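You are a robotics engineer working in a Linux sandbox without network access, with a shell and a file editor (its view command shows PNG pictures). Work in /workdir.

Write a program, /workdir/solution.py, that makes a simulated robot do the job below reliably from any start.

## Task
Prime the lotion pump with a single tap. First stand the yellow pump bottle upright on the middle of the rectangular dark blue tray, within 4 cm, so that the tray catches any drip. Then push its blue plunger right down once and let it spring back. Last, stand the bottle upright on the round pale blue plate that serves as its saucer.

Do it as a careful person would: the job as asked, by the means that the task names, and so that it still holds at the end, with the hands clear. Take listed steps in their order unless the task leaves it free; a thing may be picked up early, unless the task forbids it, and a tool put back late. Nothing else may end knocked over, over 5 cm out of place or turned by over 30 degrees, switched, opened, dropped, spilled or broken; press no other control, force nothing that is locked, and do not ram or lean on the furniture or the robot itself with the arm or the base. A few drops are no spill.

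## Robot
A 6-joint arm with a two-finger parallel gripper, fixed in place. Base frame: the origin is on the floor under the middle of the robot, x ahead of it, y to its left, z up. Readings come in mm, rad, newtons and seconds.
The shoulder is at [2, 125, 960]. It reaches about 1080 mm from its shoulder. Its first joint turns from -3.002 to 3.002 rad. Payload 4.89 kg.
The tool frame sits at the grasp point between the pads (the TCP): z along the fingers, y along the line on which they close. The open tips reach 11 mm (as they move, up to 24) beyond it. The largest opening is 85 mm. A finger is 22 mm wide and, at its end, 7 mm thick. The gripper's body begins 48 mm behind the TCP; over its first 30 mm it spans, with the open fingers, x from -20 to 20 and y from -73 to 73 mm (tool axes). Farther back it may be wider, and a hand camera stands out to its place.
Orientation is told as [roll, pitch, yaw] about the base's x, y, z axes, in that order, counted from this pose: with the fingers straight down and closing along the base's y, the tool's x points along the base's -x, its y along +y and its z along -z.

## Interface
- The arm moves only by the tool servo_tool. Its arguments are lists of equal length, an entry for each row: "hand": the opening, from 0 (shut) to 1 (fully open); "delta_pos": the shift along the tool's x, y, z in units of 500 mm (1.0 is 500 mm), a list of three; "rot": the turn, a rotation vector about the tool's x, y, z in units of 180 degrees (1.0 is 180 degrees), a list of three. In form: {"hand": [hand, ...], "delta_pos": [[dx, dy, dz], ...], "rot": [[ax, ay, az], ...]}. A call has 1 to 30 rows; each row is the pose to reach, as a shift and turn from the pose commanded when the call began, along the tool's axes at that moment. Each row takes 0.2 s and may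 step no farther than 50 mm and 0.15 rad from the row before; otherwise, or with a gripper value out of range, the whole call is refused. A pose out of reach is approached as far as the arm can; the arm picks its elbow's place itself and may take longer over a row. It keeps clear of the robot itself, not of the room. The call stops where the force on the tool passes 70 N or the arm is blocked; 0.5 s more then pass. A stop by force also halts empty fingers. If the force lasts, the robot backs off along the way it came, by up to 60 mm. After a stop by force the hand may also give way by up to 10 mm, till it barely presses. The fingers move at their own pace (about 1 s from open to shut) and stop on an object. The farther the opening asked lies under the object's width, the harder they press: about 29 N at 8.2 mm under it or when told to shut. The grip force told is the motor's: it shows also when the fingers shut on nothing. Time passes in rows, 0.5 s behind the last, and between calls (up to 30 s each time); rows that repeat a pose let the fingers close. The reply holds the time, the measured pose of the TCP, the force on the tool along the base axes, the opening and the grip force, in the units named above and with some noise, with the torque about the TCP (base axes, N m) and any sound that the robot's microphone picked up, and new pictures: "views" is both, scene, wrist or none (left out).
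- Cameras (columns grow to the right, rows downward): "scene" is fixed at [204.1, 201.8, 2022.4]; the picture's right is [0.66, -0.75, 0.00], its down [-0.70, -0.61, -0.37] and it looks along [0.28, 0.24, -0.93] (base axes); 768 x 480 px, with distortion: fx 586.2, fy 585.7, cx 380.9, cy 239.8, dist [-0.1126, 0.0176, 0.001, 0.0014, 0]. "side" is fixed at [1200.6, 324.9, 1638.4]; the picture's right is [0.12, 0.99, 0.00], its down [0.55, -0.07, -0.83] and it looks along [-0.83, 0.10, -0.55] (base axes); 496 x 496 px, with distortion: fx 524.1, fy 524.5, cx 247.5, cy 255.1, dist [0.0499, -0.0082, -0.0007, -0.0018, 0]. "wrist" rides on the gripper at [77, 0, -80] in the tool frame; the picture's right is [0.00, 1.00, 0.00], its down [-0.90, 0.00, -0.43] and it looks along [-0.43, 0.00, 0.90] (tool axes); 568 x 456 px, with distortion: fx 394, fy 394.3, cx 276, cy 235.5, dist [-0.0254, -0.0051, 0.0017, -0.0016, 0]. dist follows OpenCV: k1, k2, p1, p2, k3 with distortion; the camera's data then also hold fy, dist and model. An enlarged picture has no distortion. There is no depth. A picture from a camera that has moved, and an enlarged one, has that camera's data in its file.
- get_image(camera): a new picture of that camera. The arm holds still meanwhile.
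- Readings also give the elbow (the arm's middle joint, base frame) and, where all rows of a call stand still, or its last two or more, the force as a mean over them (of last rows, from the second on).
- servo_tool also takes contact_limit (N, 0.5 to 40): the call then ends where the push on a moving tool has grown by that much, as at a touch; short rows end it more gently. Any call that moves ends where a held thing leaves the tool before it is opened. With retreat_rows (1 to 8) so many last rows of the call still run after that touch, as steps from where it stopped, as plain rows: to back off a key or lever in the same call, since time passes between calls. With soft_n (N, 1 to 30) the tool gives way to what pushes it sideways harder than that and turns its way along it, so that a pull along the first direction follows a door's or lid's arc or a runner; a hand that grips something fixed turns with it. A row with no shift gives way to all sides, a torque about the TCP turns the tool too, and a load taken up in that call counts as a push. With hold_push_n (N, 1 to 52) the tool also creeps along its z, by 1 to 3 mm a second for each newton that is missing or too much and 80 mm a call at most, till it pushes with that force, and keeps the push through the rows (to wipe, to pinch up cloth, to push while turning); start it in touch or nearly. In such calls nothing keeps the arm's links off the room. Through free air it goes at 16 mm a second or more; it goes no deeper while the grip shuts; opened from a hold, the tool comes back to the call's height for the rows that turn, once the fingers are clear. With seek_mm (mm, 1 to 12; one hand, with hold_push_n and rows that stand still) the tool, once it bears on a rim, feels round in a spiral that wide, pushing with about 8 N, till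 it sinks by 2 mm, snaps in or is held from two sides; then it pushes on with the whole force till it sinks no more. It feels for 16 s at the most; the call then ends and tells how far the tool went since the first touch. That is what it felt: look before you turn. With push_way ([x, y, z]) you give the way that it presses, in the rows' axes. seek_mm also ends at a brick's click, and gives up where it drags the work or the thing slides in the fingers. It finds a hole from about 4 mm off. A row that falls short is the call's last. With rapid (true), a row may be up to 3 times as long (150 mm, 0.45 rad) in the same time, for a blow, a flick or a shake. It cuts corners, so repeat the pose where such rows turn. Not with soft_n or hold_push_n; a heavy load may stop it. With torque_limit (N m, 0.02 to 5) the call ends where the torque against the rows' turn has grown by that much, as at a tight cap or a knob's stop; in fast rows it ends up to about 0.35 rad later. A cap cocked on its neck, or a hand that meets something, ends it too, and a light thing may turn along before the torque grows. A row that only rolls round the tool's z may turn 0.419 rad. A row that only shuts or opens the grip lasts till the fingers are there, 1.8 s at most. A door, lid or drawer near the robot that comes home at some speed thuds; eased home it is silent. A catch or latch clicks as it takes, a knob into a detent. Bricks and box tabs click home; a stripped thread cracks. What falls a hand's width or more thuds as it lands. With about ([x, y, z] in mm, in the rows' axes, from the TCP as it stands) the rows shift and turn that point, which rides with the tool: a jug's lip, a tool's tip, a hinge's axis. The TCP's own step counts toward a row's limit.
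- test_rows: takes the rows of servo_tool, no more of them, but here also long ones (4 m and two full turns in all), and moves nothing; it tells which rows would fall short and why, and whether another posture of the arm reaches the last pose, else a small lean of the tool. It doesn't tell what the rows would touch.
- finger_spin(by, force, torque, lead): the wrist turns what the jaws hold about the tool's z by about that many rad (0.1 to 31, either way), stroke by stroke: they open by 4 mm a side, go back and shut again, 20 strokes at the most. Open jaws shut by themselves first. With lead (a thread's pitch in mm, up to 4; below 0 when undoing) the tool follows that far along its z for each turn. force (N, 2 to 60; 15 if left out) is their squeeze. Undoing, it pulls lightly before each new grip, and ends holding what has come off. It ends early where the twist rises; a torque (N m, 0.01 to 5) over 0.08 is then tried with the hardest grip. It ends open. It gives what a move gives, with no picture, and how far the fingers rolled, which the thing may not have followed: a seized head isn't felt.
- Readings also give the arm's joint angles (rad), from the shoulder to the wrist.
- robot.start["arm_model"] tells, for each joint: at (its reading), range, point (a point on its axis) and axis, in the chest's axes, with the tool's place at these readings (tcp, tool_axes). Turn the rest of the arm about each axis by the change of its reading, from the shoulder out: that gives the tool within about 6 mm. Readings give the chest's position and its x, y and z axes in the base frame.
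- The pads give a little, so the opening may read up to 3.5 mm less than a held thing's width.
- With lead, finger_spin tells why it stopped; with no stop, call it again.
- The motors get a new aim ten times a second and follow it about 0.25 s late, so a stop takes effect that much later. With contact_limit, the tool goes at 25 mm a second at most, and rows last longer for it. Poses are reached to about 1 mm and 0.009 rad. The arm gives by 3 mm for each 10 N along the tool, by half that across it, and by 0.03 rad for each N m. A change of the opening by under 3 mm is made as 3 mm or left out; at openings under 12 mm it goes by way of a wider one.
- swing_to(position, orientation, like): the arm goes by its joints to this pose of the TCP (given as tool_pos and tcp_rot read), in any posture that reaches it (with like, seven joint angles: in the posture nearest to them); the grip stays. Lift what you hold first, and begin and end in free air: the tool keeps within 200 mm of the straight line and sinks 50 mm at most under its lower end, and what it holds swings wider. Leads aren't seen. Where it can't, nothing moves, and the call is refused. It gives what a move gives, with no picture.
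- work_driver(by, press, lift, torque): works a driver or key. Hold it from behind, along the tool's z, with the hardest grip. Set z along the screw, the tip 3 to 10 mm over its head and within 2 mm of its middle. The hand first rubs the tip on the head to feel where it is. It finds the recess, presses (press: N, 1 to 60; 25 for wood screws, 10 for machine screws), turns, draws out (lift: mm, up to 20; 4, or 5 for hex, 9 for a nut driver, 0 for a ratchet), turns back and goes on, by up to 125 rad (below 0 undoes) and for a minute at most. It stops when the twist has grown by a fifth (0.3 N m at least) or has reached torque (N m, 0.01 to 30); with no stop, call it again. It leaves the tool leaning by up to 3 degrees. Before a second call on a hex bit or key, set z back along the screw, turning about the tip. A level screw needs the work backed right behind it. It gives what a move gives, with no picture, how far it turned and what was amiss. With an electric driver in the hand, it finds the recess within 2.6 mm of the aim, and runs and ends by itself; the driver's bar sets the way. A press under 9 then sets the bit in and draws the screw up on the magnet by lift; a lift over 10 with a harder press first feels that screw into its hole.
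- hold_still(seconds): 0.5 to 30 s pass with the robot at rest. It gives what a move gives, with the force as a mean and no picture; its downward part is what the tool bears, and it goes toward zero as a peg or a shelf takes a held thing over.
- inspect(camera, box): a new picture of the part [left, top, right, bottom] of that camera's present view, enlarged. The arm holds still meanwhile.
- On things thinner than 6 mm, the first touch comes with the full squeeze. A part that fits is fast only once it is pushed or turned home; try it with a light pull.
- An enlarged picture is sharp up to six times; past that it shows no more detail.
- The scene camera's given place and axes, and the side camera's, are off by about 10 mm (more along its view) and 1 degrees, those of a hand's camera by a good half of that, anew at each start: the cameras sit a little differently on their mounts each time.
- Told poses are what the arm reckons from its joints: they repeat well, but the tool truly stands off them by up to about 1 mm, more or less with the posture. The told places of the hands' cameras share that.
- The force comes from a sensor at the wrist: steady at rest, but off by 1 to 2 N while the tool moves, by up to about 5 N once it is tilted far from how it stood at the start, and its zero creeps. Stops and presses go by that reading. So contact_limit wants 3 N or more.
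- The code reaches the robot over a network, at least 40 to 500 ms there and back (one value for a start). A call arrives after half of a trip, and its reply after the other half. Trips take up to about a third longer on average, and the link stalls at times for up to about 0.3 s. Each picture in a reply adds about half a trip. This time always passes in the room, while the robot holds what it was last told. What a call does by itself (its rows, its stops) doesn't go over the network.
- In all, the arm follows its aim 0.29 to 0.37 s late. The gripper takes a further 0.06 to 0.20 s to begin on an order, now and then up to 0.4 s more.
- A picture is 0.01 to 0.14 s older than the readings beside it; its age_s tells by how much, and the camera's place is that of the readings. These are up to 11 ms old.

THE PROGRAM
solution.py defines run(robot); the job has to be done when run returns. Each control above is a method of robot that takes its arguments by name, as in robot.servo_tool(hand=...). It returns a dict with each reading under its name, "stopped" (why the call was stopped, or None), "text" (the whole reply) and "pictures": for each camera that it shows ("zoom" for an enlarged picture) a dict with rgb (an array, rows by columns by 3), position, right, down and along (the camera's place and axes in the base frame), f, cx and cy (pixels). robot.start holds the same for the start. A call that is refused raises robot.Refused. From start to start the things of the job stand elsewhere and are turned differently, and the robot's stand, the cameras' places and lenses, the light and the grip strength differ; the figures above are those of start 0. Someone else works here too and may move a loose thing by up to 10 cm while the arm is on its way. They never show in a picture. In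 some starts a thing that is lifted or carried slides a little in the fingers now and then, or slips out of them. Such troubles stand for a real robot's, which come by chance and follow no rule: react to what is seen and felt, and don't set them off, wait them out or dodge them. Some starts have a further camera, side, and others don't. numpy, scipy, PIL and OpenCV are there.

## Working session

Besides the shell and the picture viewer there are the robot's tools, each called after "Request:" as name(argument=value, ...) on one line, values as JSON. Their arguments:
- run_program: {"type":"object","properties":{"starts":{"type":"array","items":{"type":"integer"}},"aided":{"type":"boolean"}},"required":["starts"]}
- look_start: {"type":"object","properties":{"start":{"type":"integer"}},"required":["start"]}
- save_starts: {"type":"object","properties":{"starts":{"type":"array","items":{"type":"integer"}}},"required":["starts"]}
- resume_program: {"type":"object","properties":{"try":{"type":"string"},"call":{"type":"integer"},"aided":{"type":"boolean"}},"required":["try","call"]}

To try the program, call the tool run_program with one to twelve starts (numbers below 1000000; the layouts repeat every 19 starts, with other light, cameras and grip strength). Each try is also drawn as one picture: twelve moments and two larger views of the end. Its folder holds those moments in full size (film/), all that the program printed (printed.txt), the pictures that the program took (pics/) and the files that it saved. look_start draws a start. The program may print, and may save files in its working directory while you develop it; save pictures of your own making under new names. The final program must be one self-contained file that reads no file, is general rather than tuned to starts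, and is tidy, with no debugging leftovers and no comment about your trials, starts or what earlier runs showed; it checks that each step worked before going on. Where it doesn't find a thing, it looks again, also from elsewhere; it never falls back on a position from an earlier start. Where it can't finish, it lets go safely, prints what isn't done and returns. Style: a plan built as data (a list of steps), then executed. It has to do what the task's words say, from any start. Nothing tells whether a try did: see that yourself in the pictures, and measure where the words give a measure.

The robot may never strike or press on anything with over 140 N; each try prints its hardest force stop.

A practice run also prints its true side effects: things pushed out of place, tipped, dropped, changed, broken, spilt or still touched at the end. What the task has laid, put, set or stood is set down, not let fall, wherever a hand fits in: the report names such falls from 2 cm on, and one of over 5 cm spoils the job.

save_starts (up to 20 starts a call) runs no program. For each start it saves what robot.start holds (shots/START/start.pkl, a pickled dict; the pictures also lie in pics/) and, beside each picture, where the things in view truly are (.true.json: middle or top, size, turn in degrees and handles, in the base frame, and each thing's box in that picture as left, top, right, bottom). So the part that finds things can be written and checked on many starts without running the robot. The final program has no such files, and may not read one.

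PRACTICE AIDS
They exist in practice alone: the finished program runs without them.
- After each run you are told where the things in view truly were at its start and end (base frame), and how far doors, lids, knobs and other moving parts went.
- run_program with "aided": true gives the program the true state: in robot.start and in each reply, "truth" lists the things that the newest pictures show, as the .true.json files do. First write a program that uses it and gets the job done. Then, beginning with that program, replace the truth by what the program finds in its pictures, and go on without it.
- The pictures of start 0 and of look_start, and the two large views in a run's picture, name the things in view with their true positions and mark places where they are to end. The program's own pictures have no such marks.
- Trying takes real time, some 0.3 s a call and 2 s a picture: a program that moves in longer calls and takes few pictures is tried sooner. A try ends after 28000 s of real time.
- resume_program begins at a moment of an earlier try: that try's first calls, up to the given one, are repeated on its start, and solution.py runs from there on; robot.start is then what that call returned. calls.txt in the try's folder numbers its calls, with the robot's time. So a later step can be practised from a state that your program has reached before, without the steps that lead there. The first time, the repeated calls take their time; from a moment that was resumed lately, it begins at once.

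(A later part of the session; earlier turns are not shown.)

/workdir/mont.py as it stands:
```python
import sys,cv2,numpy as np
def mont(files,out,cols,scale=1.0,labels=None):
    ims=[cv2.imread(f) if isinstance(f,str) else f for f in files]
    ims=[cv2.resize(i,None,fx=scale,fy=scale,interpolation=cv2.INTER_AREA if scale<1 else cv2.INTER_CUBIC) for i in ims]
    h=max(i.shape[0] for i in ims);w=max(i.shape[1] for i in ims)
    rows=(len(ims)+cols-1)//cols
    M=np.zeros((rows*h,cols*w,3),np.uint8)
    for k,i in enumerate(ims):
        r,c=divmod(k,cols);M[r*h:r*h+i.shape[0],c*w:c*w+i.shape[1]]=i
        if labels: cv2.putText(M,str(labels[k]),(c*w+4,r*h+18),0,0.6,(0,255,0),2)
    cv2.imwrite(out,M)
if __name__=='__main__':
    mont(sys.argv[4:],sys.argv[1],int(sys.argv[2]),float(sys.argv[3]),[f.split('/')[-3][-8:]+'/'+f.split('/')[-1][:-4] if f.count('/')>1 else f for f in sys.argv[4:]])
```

View /workdir/v/a.png

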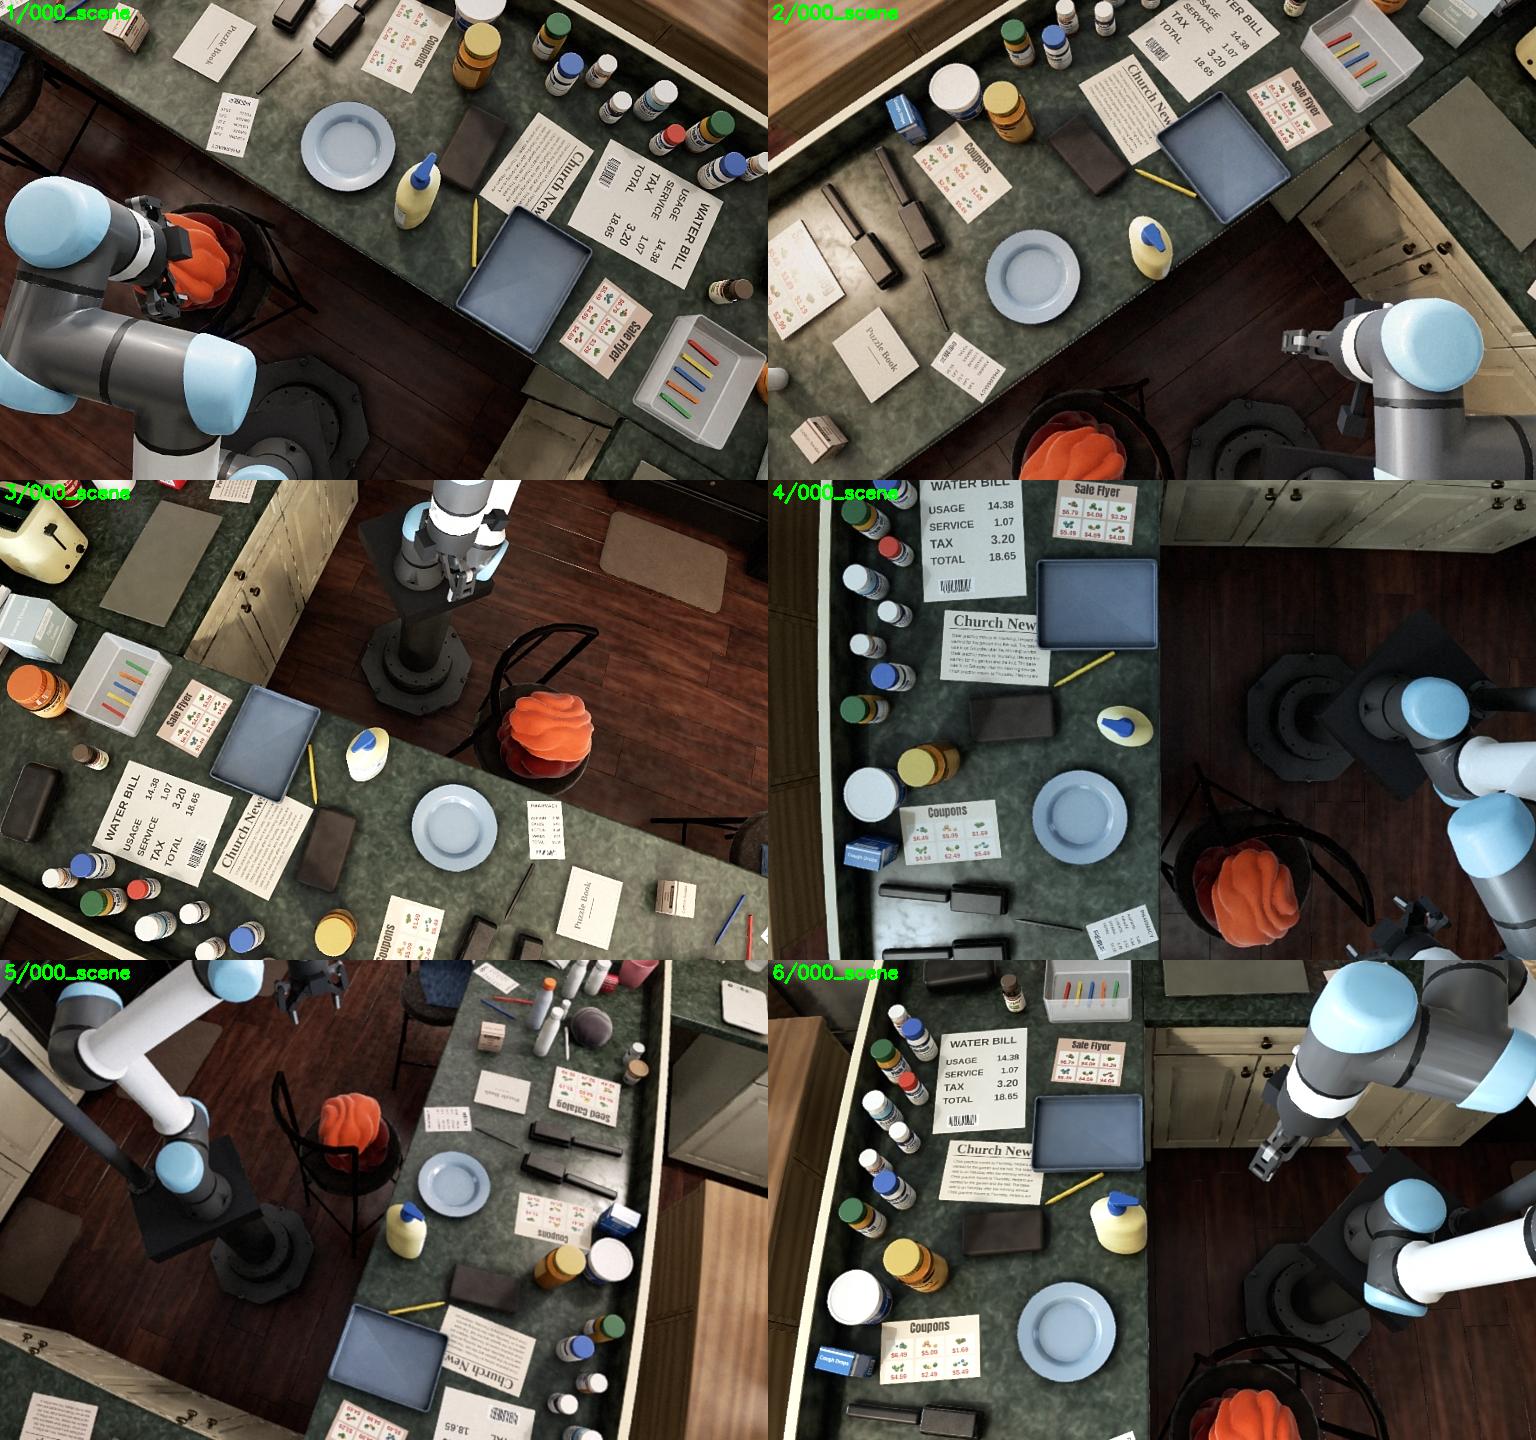

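View /workdir/v/b.png

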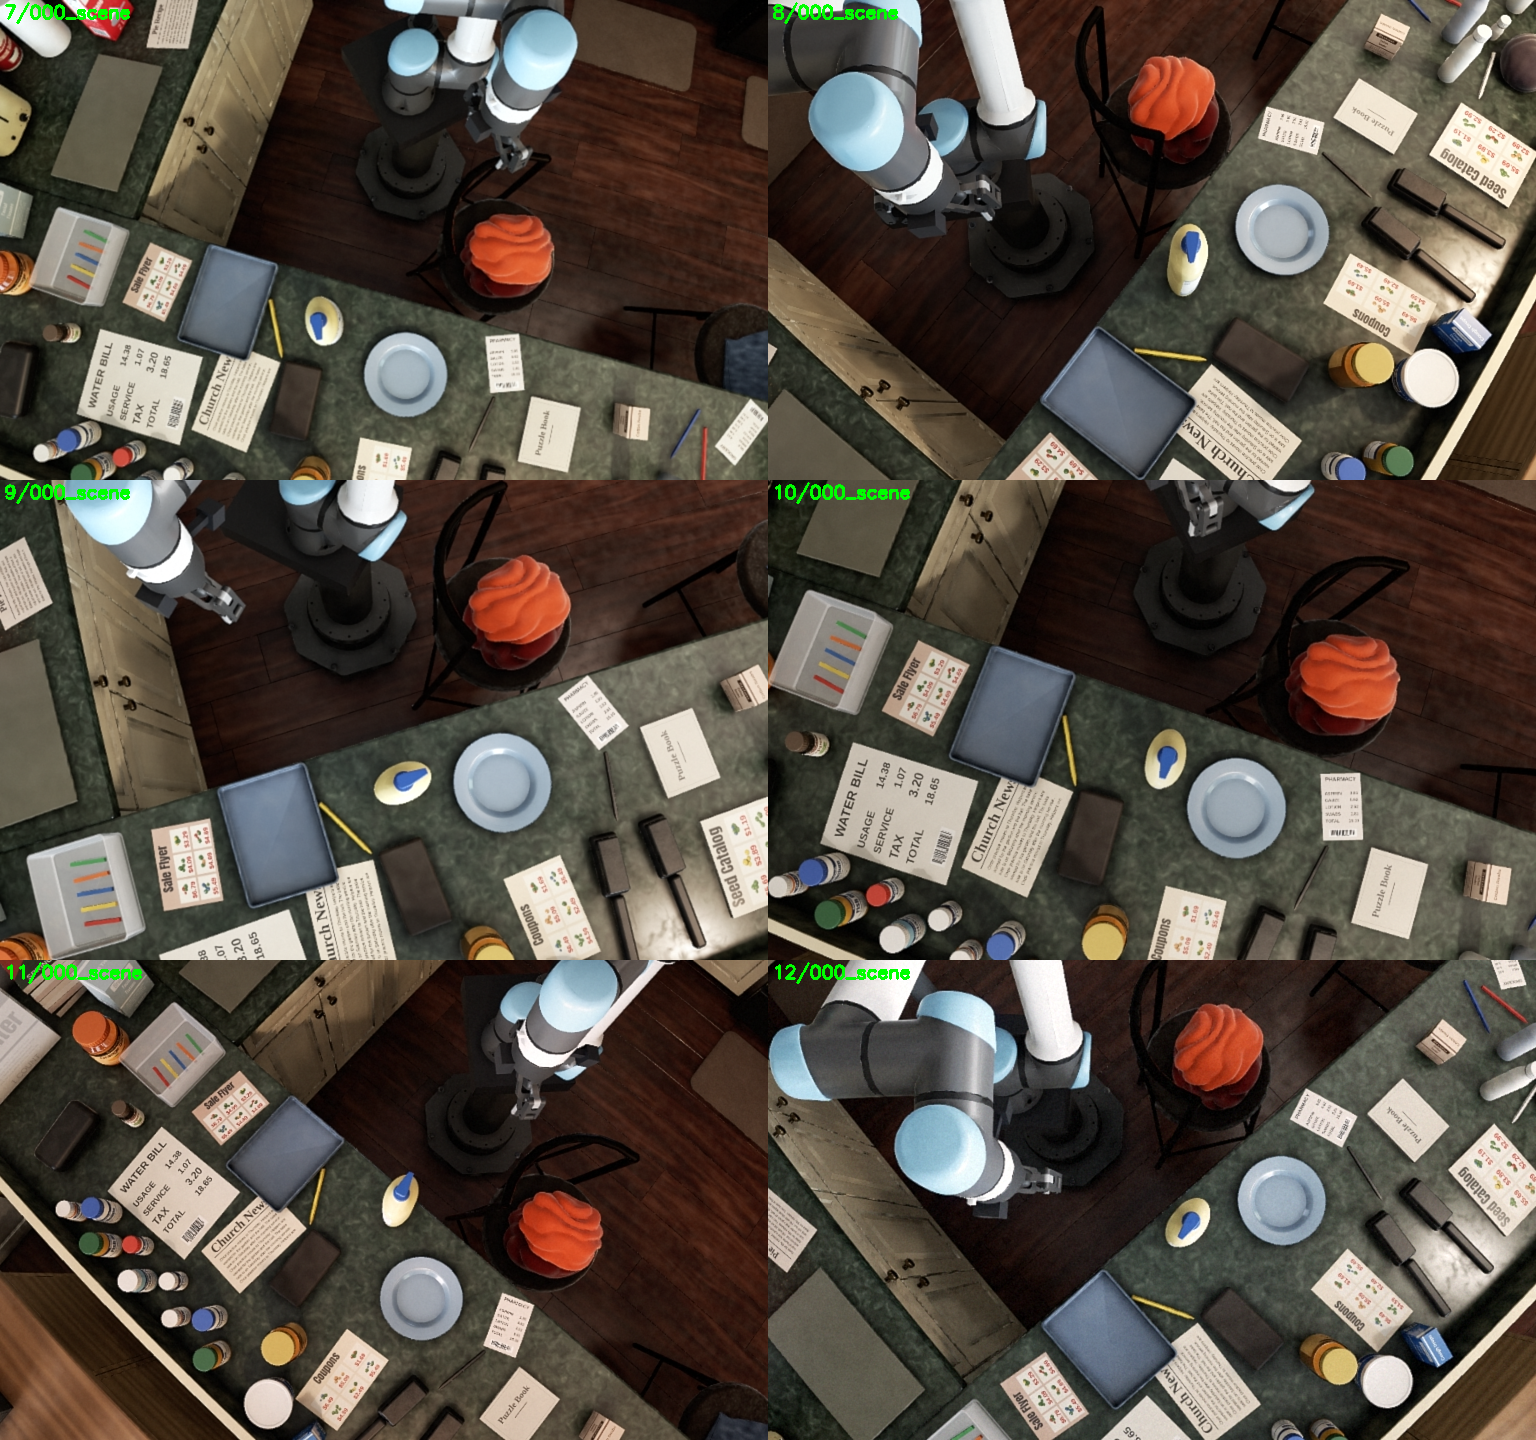

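View /workdir/v/c.png

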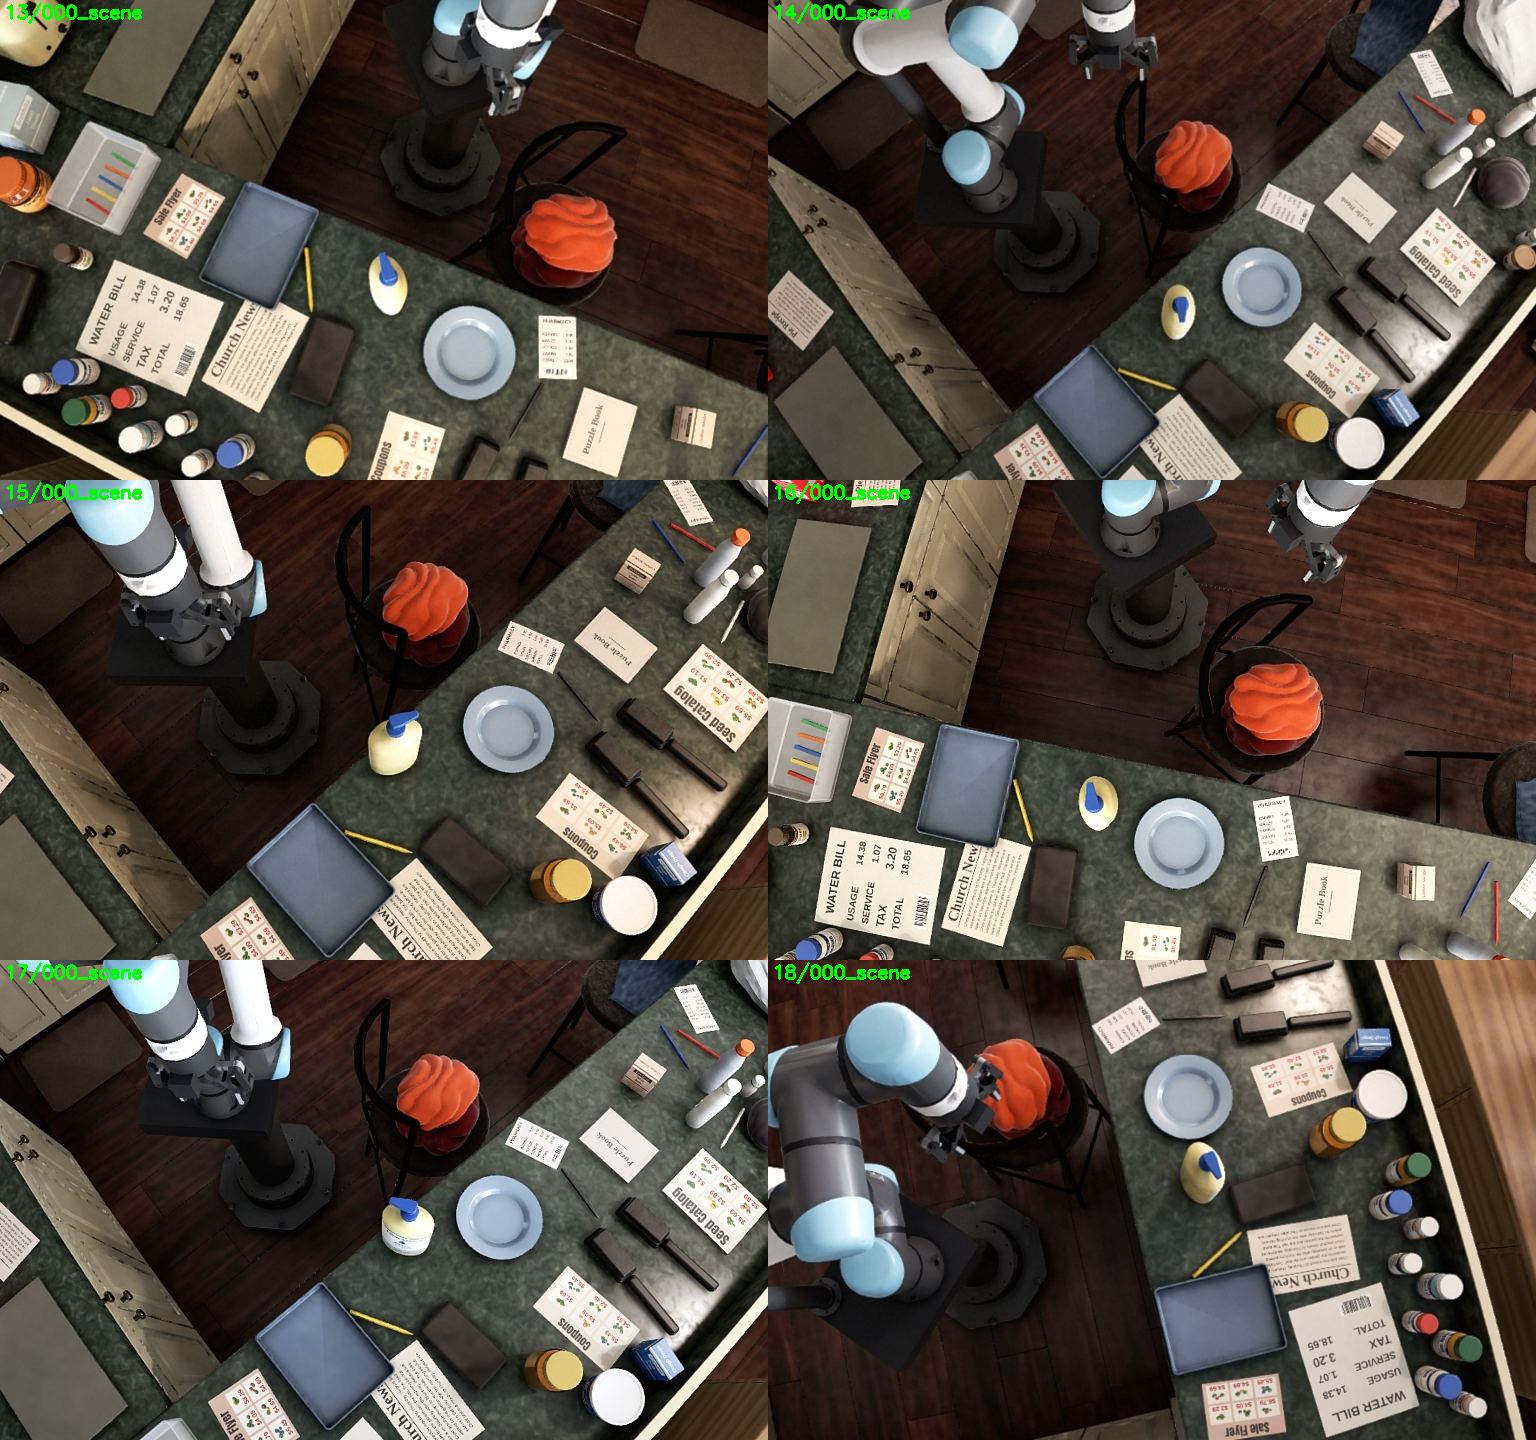

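```bash
cd /workdir; python3 - <<'E'
import json,cv2,numpy as np
from mont import mont
ims=[];lab=[]
for s in range(19):
    im=cv2.imread(f'shots/{s}/pics/000_side.png')
    T={t['name']:t for t in json.load(open(f'shots/{s}/pics/000_side.true.json'))['things']}
    if 'lotion pump bottle' not in T: continue
    b=T['lotion pump bottle']['box'];cx=(b[0]+b[2])//2;cy=(b[1]+b[3])//2-8
    im=cv2.copyMakeBorder(im,100,100,100,100,0)
    ims.append(im[cy+100-75:cy+175,cx+100-50:cx+150]);lab.append(s)
mont(ims,'v/a.png',7,2.2,lab)
E
python3 mont.py v/b.png 5 0.55 shots/{0..18}/pics/000_wrist.png
```

```text
(no output)
```

View /workdir/v/a.png

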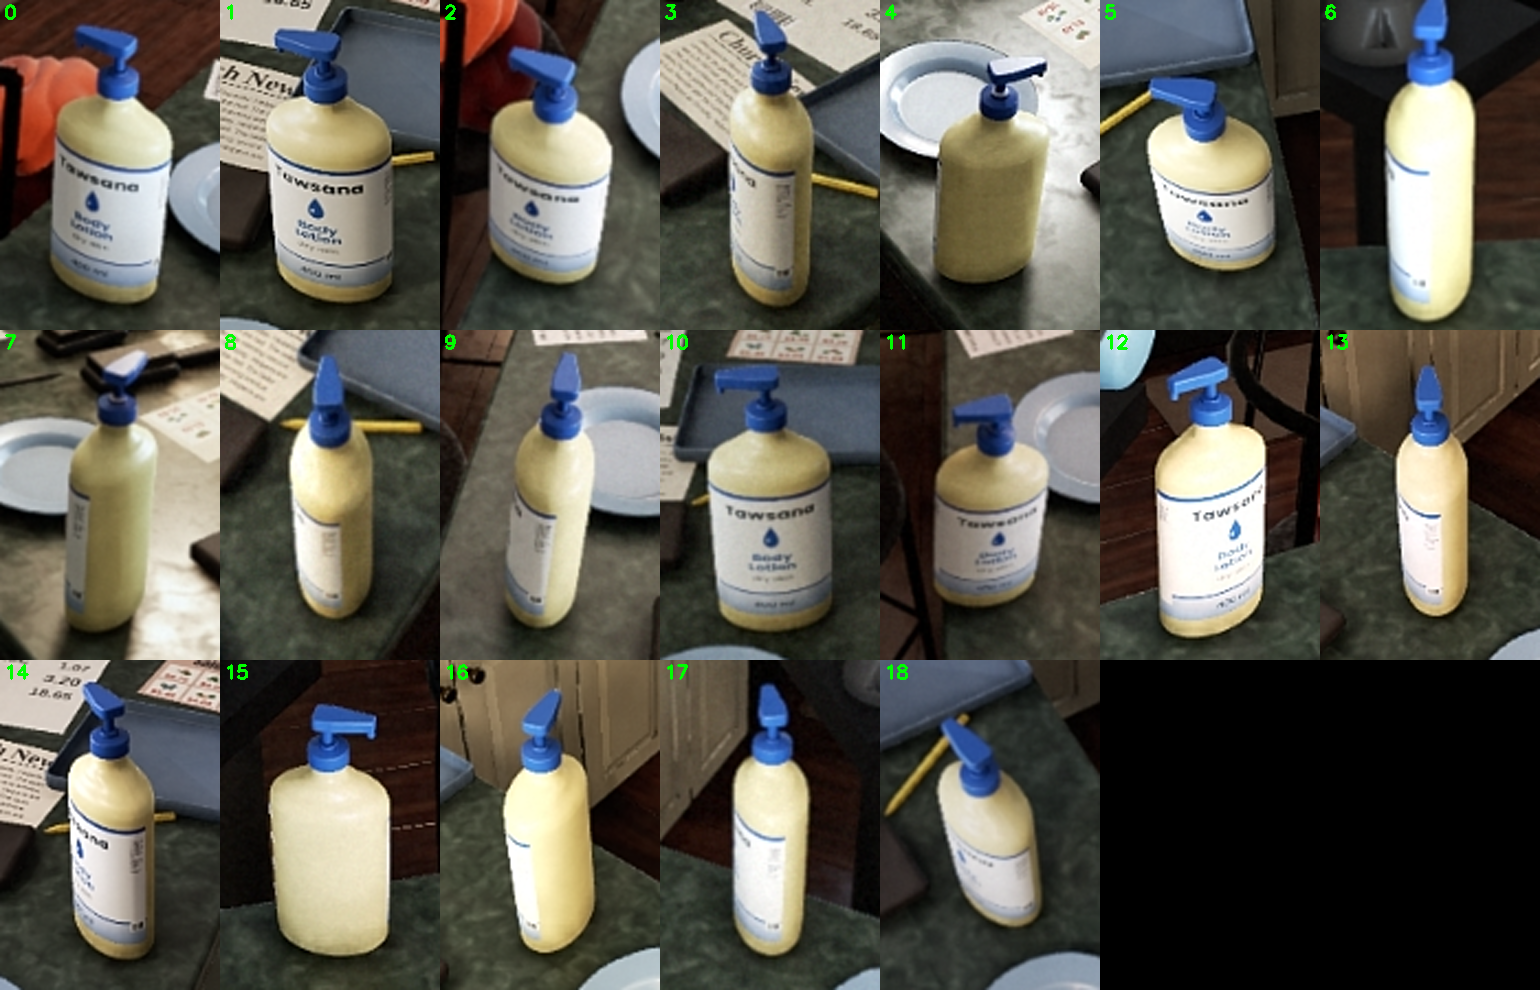

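View /workdir/v/b.png

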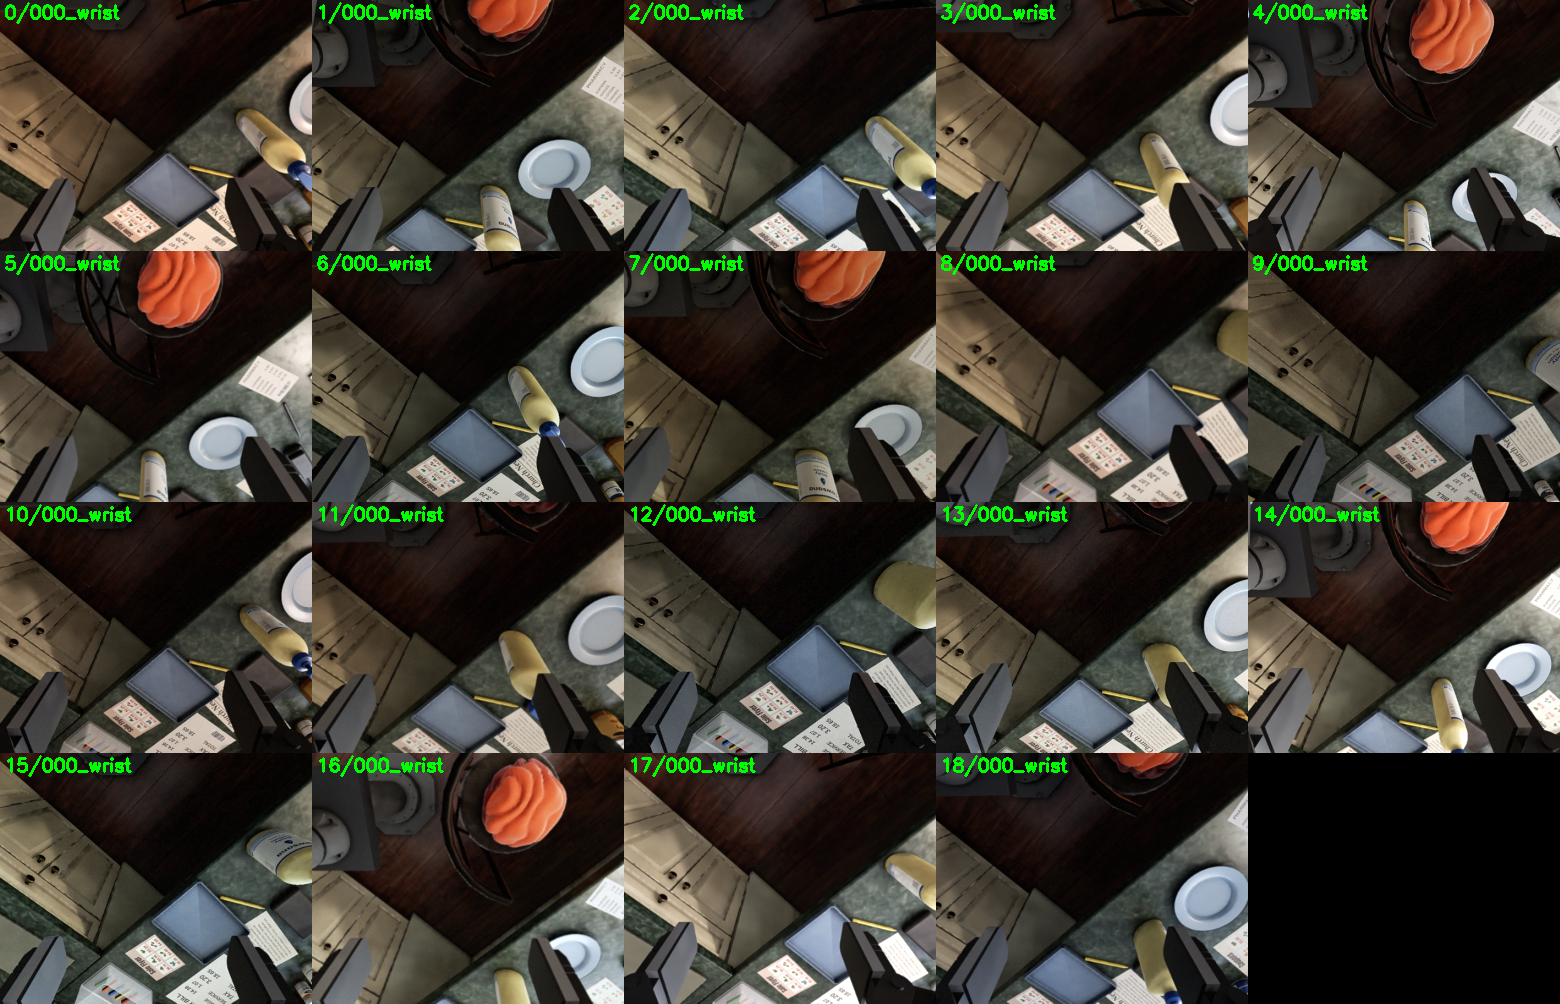

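```bash
cd /workdir; cat > base.py <<'E'
import numpy as np, pickle
from scipy.spatial.transform import Rotation as Rot
DOWN=np.diag([-1.,1.,-1.])
def down(yaw): return Rot.from_euler('z',yaw).as_matrix()@DOWN
class Arm:
    def __init__(s,robot):
        s.r=robot; s.last=robot.start; s.hand=1.0; s.n=0
    @property
    def p(s): return np.array(s.last['tool_pos'],float)
    @property
    def R(s): return Rot.from_euler('xyz',s.last['tcp_rot']).as_matrix()@DOWN
    def go(s,p=None,R=None,hand=None,step=35,hold=0,**kw):
        p=s.p if p is None else np.array(p,float); R=s.R if R is None else R
        if hand is not None: s.hand=hand
        while True:
            d=s.R.T@(p-s.p); w=Rot.from_matrix(s.R.T@R).as_rotvec()
            n=int(max(1,np.ceil(np.linalg.norm(d)/step),np.ceil(np.linalg.norm(w)/0.13)))
            m=min(n,30-hold)
            fr=[(k+1)/n for k in range(m)]; fr+= [fr[-1]]*hold
            s.last=s.r.servo_tool(hand=[s.hand]*len(fr),delta_pos=[list(d*f/500) for f in fr],rot=[list(w*f/np.pi) for f in fr],**kw)
            if m==n or s.last['stopped']: return s.last
    def show(s,tag):
        l=s.last; print(tag,l['time_s'],l['tool_pos'],l['tcp_rot'],'F',l['wrist_force'],'M',l['moment'],'w',l['gripper_width'],l['gripper_force'],l['stopped'])
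def save(name,obj): pickle.dump(obj,open(name,'wb'))
def truth(rep): return {t['name']:t for t in rep.get('truth',[])}
E
cat base.py > solution.py; cat >> solution.py <<'E'
def run(robot):
    a=Arm(robot); T=truth(robot.start); print(T)
    b=T['lotion pump bottle']; c=np.array(b['centre']); yaw=np.radians(b['yaw']); yaw=(yaw-0.7+np.pi/2)%np.pi-np.pi/2+0.7
    tray=np.array(T['plastic tray inside']['top']); plate=np.array(T['side plate']['centre'])
    pics=[]
    for cam in ('side',):
        import json
        r=robot.get_image(camera=cam); bb=truth(r)['lotion pump bottle']['box']
        cx=(bb[0]+bb[2])/2
        r=robot.inspect(camera=cam,box=[cx-70,bb[1]-25,cx+70,bb[1]+115]); pics.append(r['pictures']['zoom']); print(r['text'])
    for z in (1350,1260,1200):
        r=a.go([c[0],c[1],z],down(yaw),views='wrist'); a.show('look'); pics.append(r['pictures']['wrist'])
    print(r['text']); print({k:v for k,v in r.items() if k not in('pictures','text')})
    r=a.go([c[0],c[1],1260],down(yaw))
    r=a.go([c[0],c[1],1260],down(yaw-np.pi/2),views='wrist'); pics.append(r['pictures']['wrist'])
    r=a.go([c[0],c[1],1200],down(yaw),hand=0.75)
    r=a.go([c[0],c[1],1139],down(yaw),contact_limit=5,views='wrist'); a.show('down'); pics.append(r['pictures']['wrist'])
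    r=a.go(hand=0,views='wrist'); a.show('shut');print(r['text']); pics.append(r['pictures']['wrist'])
    r=robot.inspect(camera='side',box=[cx-45,bb[1]-45,cx+45,bb[1]+45]); pics.append(r['pictures']['zoom'])
    r=a.go([c[0],c[1],1139+35],step=12,hold=3,views='both'); a.show('lift');print(r['text']); print(truth(r))
    r=a.go([tray[0],tray[1],1139+35],step=25,hold=3,views='both'); a.show('over');print(truth(r)); pics.append(r['pictures']['wrist'])
    r=a.go([tray[0],tray[1],1139-5],step=5,contact_limit=3,views='both'); a.show('set');print(r['text']);print(truth(r))
    r=a.go(hand=0.75); a.show('open')
    r=a.go([tray[0],tray[1],1230],views='both'); a.show('up');print(truth(r))
    r=a.go(hand=0); a.show('shut')
    r=a.go([tray[0],tray[1],1194],views='wrist'); a.show('pre'); pics.append(r['pictures']['wrist'])
    for k in range(24):
        r=a.go([tray[0],tray[1],a.p[2]-1.5],hold=2); a.show('press')
        if r['wrist_force'][2]>45 or r['wrist_force'][2]<-45: break
    r=robot.get_image(camera='wrist'); print(truth(r)); pics.append(r['pictures']['wrist'])
    r=a.go([tray[0],tray[1],1230],views='both'); a.show('up');print(truth(r))
    save('pics.pkl',pics)
E
```

```text
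(no output)
```

Request:
run_program(starts=[0], aided=true)

```text
start 0: the program crashed; ended at 0 s after 1 calls; force stops 0; side effects: none; picture: runs/002_start0/film.png
truly, at the start (base frame, mm): lotion pump bottle middle [440.0, 513.0, 1021.0], turned 52.0 degrees; plastic tray inside top [667.0, 316.0, 914.0], turned -135.0 degrees; lotion pump bottle pump middle [434.0, 506.0, 1153.0], slid to -0.0 (shut 0.0, open 13.0); side plate middle [374.0, 685.0, 922.0], turned -135.0 degrees
truly, at the end (base frame, mm): lotion pump bottle middle [440.0, 513.0, 1021.0], turned 52.0 degrees; plastic tray inside top [667.0, 316.0, 914.0], turned -135.0 degrees; lotion pump bottle pump middle [434.0, 506.0, 1153.0], slid to -0.0 (shut 0.0, open 13.0); side plate middle [374.0, 685.0, 922.0], turned -135.0 degrees
truly, parts that move: lotion pump bottle pump slides from 0 (shut) to 13 (open) mm: -0 at the start, -0 to -0 on the way, -0 at the end
{'lotion pump bottle': {'name': 'lotion pump bottle', 'centre': [440.0, 513.0, 1021.0], 'size': [100.0, 65.0, 222.0], 'yaw': 52.0, 'tilt': 0, 'foot_top_z': [910.0, 1132.0]}, 'plastic tray inside': {'name': 'plastic tray inside', 'top': [667.0, 316.0, 914.0], 'size': [180.0, 120.0], 'yaw': -135.0}, 'lotion pump bottle pump': {'name': 'lotion pump bottle pump', 'centre': [434.0, 506.0, 1153.0], 'handles': [[440.0, 513.0, 1160.0]], 'moves': 'slides', 'axis': [0.0, 0.0, -1.0], 'now': -0.0, 'shut_open': [0.0, 13.0]}, 'side plate': {'name': 'side plate', 'centre': [374.0, 685.0, 922.0], 'size': [190.0, 190.0, 24.0], 'yaw': -135.0, 'tilt': 0, 'foot_top_z': [910.0, 934.0]}}
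Traceback (most recent call last):
  File "solution.py", line 33, in run
    r=robot.get_image(camera=cam); bb=truth(r)['lotion pump bottle']['box']
                                      ~~~~~~~~~~~~~~~~~~~~~~~~~~~~~~^^^^^^^
KeyError: 'box'
```

```bash
cd /workdir; python3 - <<'E'
s=open('solution.py').read()
s=s.replace("r=robot.get_image(camera=cam); bb=truth(r)['lotion pump bottle']['box']","bb=[270,248,325,357]")
open('solution.py','w').write(s)
E
```

```text
(no output)
```

Request:
run_program(starts=[0], aided=true)

```text
start 0: the program ran to its end; ended at 63 s after 43 calls; force stops 0; side effects: none; picture: runs/003_start0/film.png
truly, at the start (base frame, mm): lotion pump bottle middle [440.0, 513.0, 1021.0], turned 52.0 degrees; plastic tray inside top [667.0, 316.0, 914.0], turned -135.0 degrees; lotion pump bottle pump middle [434.0, 506.0, 1153.0], slid to -0.0 (shut 0.0, open 13.0); side plate middle [374.0, 685.0, 922.0], turned -135.0 degrees
truly, at the end (base frame, mm): lotion pump bottle middle [668.0, 317.0, 1025.0], turned 52.0 degrees; plastic tray inside top [667.0, 316.0, 913.0], turned -135.0 degrees; lotion pump bottle pump middle [662.0, 309.0, 1157.0], slid to -0.0 (shut 0.0, open 13.0); side plate middle [374.0, 685.0, 922.0], turned -135.0 degrees; plastic tray middle [667.0, 316.0, 920.0], turned -135.0 degrees; ballpoint pen middle [596.0, 424.0, 914.0], turned -16.0 degrees; flyer middle [806.0, 184.0, 910.0], its own corners [[830.0, 281.0, 910.0], [706.0, 180.0, 910.0], [782.0, 87.0, 911.0], [906.0, 188.0, 910.0]], 100% lying open; newsletter middle [753.0, 520.0, 910.0], its own corners [[790.0, 645.0, 910.0], [624.0, 500.0, 910.0], [716.0, 395.0, 910.0], [882.0, 539.0, 910.0]], 100% lying open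; wallet middle [629.0, 594.0, 921.0], turned -131.0 degrees; bill middle [955.0, 389.0, 910.0], its own corners [[924.0, 557.0, 910.0], [784.0, 401.0, 910.0], [985.0, 221.0, 910.0], [1125.0, 377.0, 910.0]], 100% lying open; lid middle [1046.0, 198.0, 1004.0], turned -140.0 degrees
truly, parts that move: lotion pump bottle pump slides from 0 (shut) to 13 (open) mm: -0 at the start, -0 to 13 on the way, -0 at the end
lear storage box': {'name': 'clear storage box', 'centre': [940.0, 50.0, 952.0], 'size': [200.0, 160.0, 85.0], 'yaw': -135.0, 'tilt': 0, 'foot_top_z': [910.0, 995.0]}}
up 63.3 [668.8, 315.9, 1213.1] [-0.002, 0.0, 0.904] F [-0.1, 0.3, 0.1] M [-0.06, 0.0, -0.01] w 0.0 22.9 None
{'lotion pump bottle': {'name': 'lotion pump bottle', 'centre': [668.0, 317.0, 1025.0], 'size': [100.0, 65.0, 222.0], 'yaw': 52.0, 'tilt': 0, 'foot_top_z': [914.0, 1136.0]}, 'plastic tray inside': {'name': 'plastic tray inside', 'top': [667.0, 316.0, 913.0], 'size': [180.0, 120.0], 'yaw': -135.0}, 'lotion pump bottle pump': {'name': 'lotion pump bottle pump', 'centre': [662.0, 309.0, 1157.0], 'handles': [[668.0, 317.0, 1164.0]], 'moves': 'slides', 'axis': [0.0, 0.0, -1.0], 'now': -0.0, 'shut_open': [0.0, 13.0]}, 'side plate': {'name': 'side plate', 'centre': [374.0, 685.0, 922.0], 'size': [190.0, 190.0, 24.0], 'yaw': -135.0, 'tilt': 0, 'foot_top_z': [910.0, 934.0]}, 'plastic tray': {'name': 'plastic tray', 'centre': [667.0, 316.0, 920.0], 'size': [240.0, 180.0, 20.0], 'yaw': -135.0, 'tilt': 0, 'foot_top_z': [910.0, 930.0]}, 'ballpoint pen': {'name': 'ballpoint pen', 'centre': [596.0, 424.0, 914.0], 'size': [8.0, 140.0, 9.0], 'yaw': -16.0, 'tilt': 30, 'foot_top_z': [908.0, 920.0]}, 'flyer': {'name': 'flyer', 'centre': [806.0, 184.0, 910.0], 'corners': [[906.0, 188.0, 910.0], [830.0, 281.0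, 910.0], [706.0, 180.0, 910.0], [782.0, 87.0, 911.0]], 'top_z': 911.0, 'own_corners': [[830.0, 281.0, 910.0], [706.0, 180.0, 910.0], [782.0, 87.0, 911.0], [906.0, 188.0, 910.0]], 'lies_open': 1.0}, 'newsletter': {'name': 'newsletter', 'centre': [753.0, 520.0, 910.0], 'corners': [[882.0, 539.0, 910.0], [790.0, 645.0, 910.0], [624.0, 500.0, 910.0], [716.0, 395.0, 910.0]], 'top_z': 911.0, 'own_corners': [[790.0, 645.0, 910.0], [624.0, 500.0, 910.0], [716.0, 395.0, 910.0], [882.0, 539.0, 910.0]], 'lies_open': 1.0}, 'wallet': {'name': 'wallet', 'centre': [629.0, 594.0, 921.0], 'size': [170.0, 90.0, 22.0], 'yaw': -131.0, 'tilt': 0, 'foot_top_z': [910.0, 932.0]}, 'bill': {'name': 'bill', 'centre': [955.0, 389.0, 910.0], 'corners': [[985.0, 221.0, 910.0], [1125.0, 377.0, 910.0], [924.0, 557.0, 910.0], [784.0, 401.0, 910.0]], 'top_z': 911.0, 'own_corners': [[924.0, 557.0, 910.0], [784.0, 401.0, 910.0], [985.0, 221.0, 910.0], [1125.0, 377.0, 910.0]], 'lies_open': 1.0}, 'lid': {'name': 'lid', 'centre': [1046.0, 198.0, 1004.0], 'size': [37.0, 37.0, 15.0], 'yaw': -140.0, 'tilt': 0, 'foot_top_z': [996.0, 1011.0]}}
```

```bash
cd /workdir; ls runs/003_start0 runs/003_start0/pics | tr '\n' ' '; grep -v "^{" runs/003_start0/printed.txt | cut -c1-260 | grep -v -E "^(elbow|chest|joint|time_s|tool_pos|tcp_rot|moment|gripper_)"; grep "^{'stopped" runs/003_start0/printed.txt | cut -c1-600; head -5 runs/003_start0/calls.txt | cut -c1-200
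```

```text
runs/003_start0: calls.txt film film.png pics pics.pkl printed.txt solution.py  runs/003_start0/pics: 000_scene.json 000_scene.png 000_side.json 000_side.png 000_wrist.json 000_wrist.png 001_zoom.json 001_zoom.png 002_wrist.json 002_wrist.png 003_wrist.json 003_wrist.png 004_wrist.json 004_wrist.png 007_wrist.json 007_wrist.png 010_wrist.json 010_wrist.png 011_wrist.json 011_wrist.png 012_zoom.json 012_zoom.png 013_scene.json 013_scene.png 013_wrist.json 013_wrist.png 014_scene.json 014_scene.png 014_wrist.json 014_wrist.png 015_scene.json 015_scene.png 015_wrist.json 015_wrist.png 017_scene.json 017_scene.png 017_wrist.json 017_wrist.png 019_wrist.json 019_wrist.png 050_wrist.json 050_wrist.png 051_scene.json 051_scene.png 051_wrist.json 051_wrist.png 3.55 times; it has an f, cx and cy of its own
look 2.6 [437.9, 508.9, 1349.2] [0.0, -0.003, 0.894] F [-0.1, 0.3, 0.1] M [-0.04, 0.01, 0.0] w 85.2 0.0 None
look 4.0 [439.5, 512.2, 1260.9] [0.003, -0.002, 0.909] F [-0.2, 0.4, 0.5] M [-0.05, -0.01, 0.0] w 85.2 0.1 None
look 5.1 [440.5, 513.4, 1199.2] [-0.005, 0.0, 0.909] F [0.0, 0.3, 0.5] M [-0.03, 0.01, 0.01] w 85.2 0.0 None
wrist_force: [0.0, 0.3, 0.5]
down 15.9 [439.3, 512.9, 1139.3] [-0.002, -0.002, 0.904] F [-0.2, 0.0, 0.6] M [-0.01, -0.02, 0.01] w 64.4 0.1 None
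shut 17.6 [439.3, 513.0, 1139.3] [-0.002, -0.002, 0.904] F [0.3, -0.6, 0.5] M [0.02, 0.01, -0.02] w 32.4 28.8 None
wrist_force: [0.3, -0.6, 0.5]
mean force: [-0.05, -0.02, 0.51]
lift 19.6 [440.2, 512.5, 1173.5] [-0.002, -0.002, 0.904] F [-0.1, 0.1, -6.6] M [-0.01, 0.01, 0.0] w 32.4 29.1 None
wrist_force: [-0.1, 0.1, -6.6]
mean force: [-0.19, 0.05, -6.18]
over 23.5 [668.2, 317.0, 1173.7] [-0.002, 0.0, 0.904] F [-0.2, 0.7, -6.3] M [-0.12, -0.01, 0.02] w 32.4 28.8 None
set 25.8 [667.2, 316.5, 1143.4] [-0.004, 0.0, 0.904] F [0.0, 0.2, -4.5] M [0.0, -0.08, -0.01] w 32.4 28.9 stopped in row 8: the force on the tool changed by as much as was asked; the commanded pose now lies on the row's line, as far along as the tool got
wrist_force: [0.0, 0.2, -4.5]
stopped in row 8: the force on the tool changed by as much as was asked; the commanded pose now lies on the row's line, as far along as the tool got
open 27.4 [667.2, 316.4, 1143.4] [-0.002, 0.0, 0.904] F [0.0, 0.1, 0.0] M [-0.02, 0.01, -0.01] w 64.0 0.1 None
up 28.7 [666.8, 316.1, 1229.5] [-0.002, 0.0, 0.904] F [-0.2, 0.2, 0.1] M [-0.02, -0.03, 0.0] w 64.0 0.1 None
shut 30.4 [666.8, 316.1, 1229.7] [-0.002, 0.0, 0.904] F [-0.1, 0.4, 0.3] M [-0.07, -0.02, 0.0] w 0.0 23.4 None
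pre 31.5 [666.7, 316.1, 1194.5] [-0.002, 0.0, 0.904] F [-0.3, 0.3, 0.5] M [-0.04, -0.04, 0.01] w 0.0 23.4 None
press 32.8 [667.4, 315.1, 1193.7] [-0.002, 0.0, 0.904] F [-0.3, 0.4, 0.2] M [-0.06, -0.03, 0.01] w 0.0 23.3 None
press 34.1 [667.0, 316.9, 1191.4] [-0.002, 0.0, 0.904] F [0.0, 0.4, 0.4] M [-0.04, 0.01, 0.01] w 0.0 23.4 None
press 35.3 [667.0, 315.3, 1190.3] [-0.002, 0.0, 0.904] F [-0.2, 0.7, 0.4] M [-0.1, -0.02, 0.01] w 0.0 22.8 None
press 36.6 [666.8, 316.6, 1188.5] [-0.002, 0.0, 0.904] F [-0.1, 0.2, 1.1] M [-0.02, 0.0, 0.01] w 0.0 18.7 None
press 37.9 [667.1, 316.2, 1187.6] [-0.002, 0.0, 0.904] F [-0.4, 0.7, 2.4] M [0.02, 0.02, 0.0] w 0.0 19.0 None
press 39.2 [667.0, 316.3, 1187.1] [-0.002, -0.002, 0.904] F [0.2, 1.0, 3.6] M [-0.04, 0.01, 0.01] w 0.0 19.1 None
press 40.5 [667.4, 315.7, 1186.1] [-0.002, -0.002, 0.904] F [-0.4, 1.3, 5.1] M [0.0, 0.01, 0.02] w 0.0 19.2 None
press 41.7 [667.0, 316.0, 1185.4] [-0.004, -0.004, 0.904] F [0.5, 1.8, 6.4] M [-0.02, 0.01, 0.0] w 0.0 18.8 None
press 43.0 [666.9, 316.2, 1184.8] [-0.004, -0.004, 0.904] F [0.7, 1.2, 7.5] M [-0.02, -0.02, 0.0] w 0.0 19.2 None
press 44.3 [666.7, 316.0, 1183.9] [-0.005, -0.005, 0.904] F [1.5, 1.3, 9.5] M [0.02, -0.01, 0.01] w 0.0 19.7 None
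press 45.6 [666.8, 316.1, 1183.1] [-0.003, -0.005, 0.904] F [0.6, 2.1, 10.7] M [-0.03, 0.0, 0.01] w 0.0 18.6 None
press 46.8 [666.8, 316.1, 1182.5] [-0.005, -0.005, 0.904] F [0.4, 1.6, 12.3] M [-0.02, 0.03, 0.02] w 0.0 18.9 None
press 48.1 [666.8, 315.8, 1181.9] [-0.003, -0.005, 0.904] F [-0.7, 2.1, 13.5] M [0.0, 0.02, 0.0] w 0.0 18.9 None
press 49.4 [666.8, 316.0, 1181.3] [-0.005, -0.005, 0.904] F [0.2, 1.5, 14.9] M [-0.01, 0.01, 0.01] w 0.0 19.1 None
press 50.7 [667.0, 315.6, 1180.1] [-0.005, -0.007, 0.904] F [-0.3, 2.3, 16.7] M [0.0, 0.07, 0.01] w 0.0 18.9 None
press 52.0 [667.0, 315.8, 1179.7] [-0.005, -0.005, 0.904] F [-1.3, -0.4, 17.5] M [-0.06, 0.1, 0.01] w 0.0 19.5 None
press 53.2 [667.0, 315.9, 1178.9] [-0.007, -0.005, 0.904] F [-1.0, -0.7, 19.5] M [-0.07, 0.09, 0.0] w 0.0 18.8 None
press 54.5 [667.1, 315.9, 1177.9] [-0.007, -0.005, 0.904] F [-0.9, -0.4, 21.0] M [-0.1, 0.04, 0.02] w 0.0 19.2 None
press 55.8 [666.8, 316.1, 1176.9] [-0.007, -0.005, 0.904] F [-0.6, -0.5, 22.7] M [-0.07, 0.04, 0.01] w 0.0 19.3 None
press 57.1 [666.8, 315.9, 1176.5] [-0.009, -0.005, 0.904] F [-0.4, -0.1, 23.8] M [-0.13, 0.08, 0.0] w 0.0 19.0 None
press 58.3 [666.9, 315.9, 1175.6] [-0.009, -0.007, 0.904] F [-0.9, -0.5, 25.6] M [-0.08, 0.04, 0.01] w 0.0 18.5 None
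press 59.6 [666.9, 316.1, 1174.8] [-0.009, -0.007, 0.904] F [-1.1, -0.4, 27.6] M [-0.09, 0.06, 0.01] w 0.0 19.1 None
press 60.9 [666.9, 316.1, 1174.8] [-0.011, -0.007, 0.904] F [-1.1, -0.3, 30.3] M [-0.1, 0.05, 0.01] w 0.0 18.8 None
press 62.2 [666.9, 316.1, 1174.8] [-0.011, -0.009, 0.904] F [-1.0, 0.0, 32.7] M [-0.16, 0.06, 0.01] w 0.0 19.1 None
up 63.3 [668.8, 315.9, 1213.1] [-0.002, 0.0, 0.904] F [-0.1, 0.3, 0.1] M [-0.06, 0.0, -0.01] w 0.0 22.9 None
{'stopped': None, 'time_s': 5.1, 'tool_pos': [440.5, 513.4, 1199.2], 'tcp_rot': [-0.005, 0.0, 0.909], 'wrist_force': [0.0, 0.3, 0.5], 'moment': [-0.03, 0.01, 0.01], 'gripper_width': 85.2, 'gripper_force': 0.0, 'joint angles': [0.724, 0.339, 0.0, 1.026, 1.365, 1.576, -0.187], 'elbow': [160.8, 99.1, 1361.0], "joints allow a turn about the tool's z of": [3.142, -2.793], 'chest position': [-0.1, 0.0, 960.1], 'chest axes': [[1.0, 0.0, 0.0], [0.0, 1.0, 0.0], [0.0, 0.0, 1.0]], 'truth': [{'name': 'lotion pump bottle', 'centre': [440.0, 513.0, 1021.0], 'size': [100.0, 65.0, 222.0], 'yaw': 52.0, 'tilt':
1 0.1 s inspect
2 2.6 s servo_tool
3 4.0 s servo_tool
4 5.1 s servo_tool
5 6.2 s servo_tool
```

```bash
cd /workdir; python3 - <<'E'
import pickle,cv2
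from mont import mont
P=pickle.load(open('runs/003_start0/pics.pkl','rb'))
for p in P: print(p['rgb'].shape,p['f'],p['position'], list(p.keys()) if p is P[0] else '')
mont([cv2.resize(p['rgb'][...,::-1],(568,456)) if p['rgb'].shape[0]!=456 else p['rgb'][...,::-1].copy() for p in P],'v/a.png',4,0.7,range(len(P)))
E
```

```text
(496, 496, 3) 1859.0 [1200.6  324.9 1638.4] ['position', 'right', 'down', 'along', 'f', 'cx', 'cy', 'age_s', 'rgb']
(456, 568, 3) 394.0 [ 389.9  448.6 1429.3] 
(456, 568, 3) 394.0 [ 392.9  450.9 1341.2] 
(456, 568, 3) 394.0 [ 393.2  452.4 1279.6] 
(456, 568, 3) 394.0 [ 379.5  560.6 1340.3] 
(456, 568, 3) 394.0 [ 392.   452.1 1219.6] 
(456, 568, 3) 394.0 [ 392.1  452.1 1219.5] 
(496, 496, 3) 2891.8 [1200.6  324.9 1638.4] 
(456, 568, 3) 394.0 [ 620.8  256.5 1254. ] 
(456, 568, 3) 394.0 [ 619.3  255.3 1274.8] 
(456, 568, 3) 394.0 [ 618.5  255.3 1254.6] 
```

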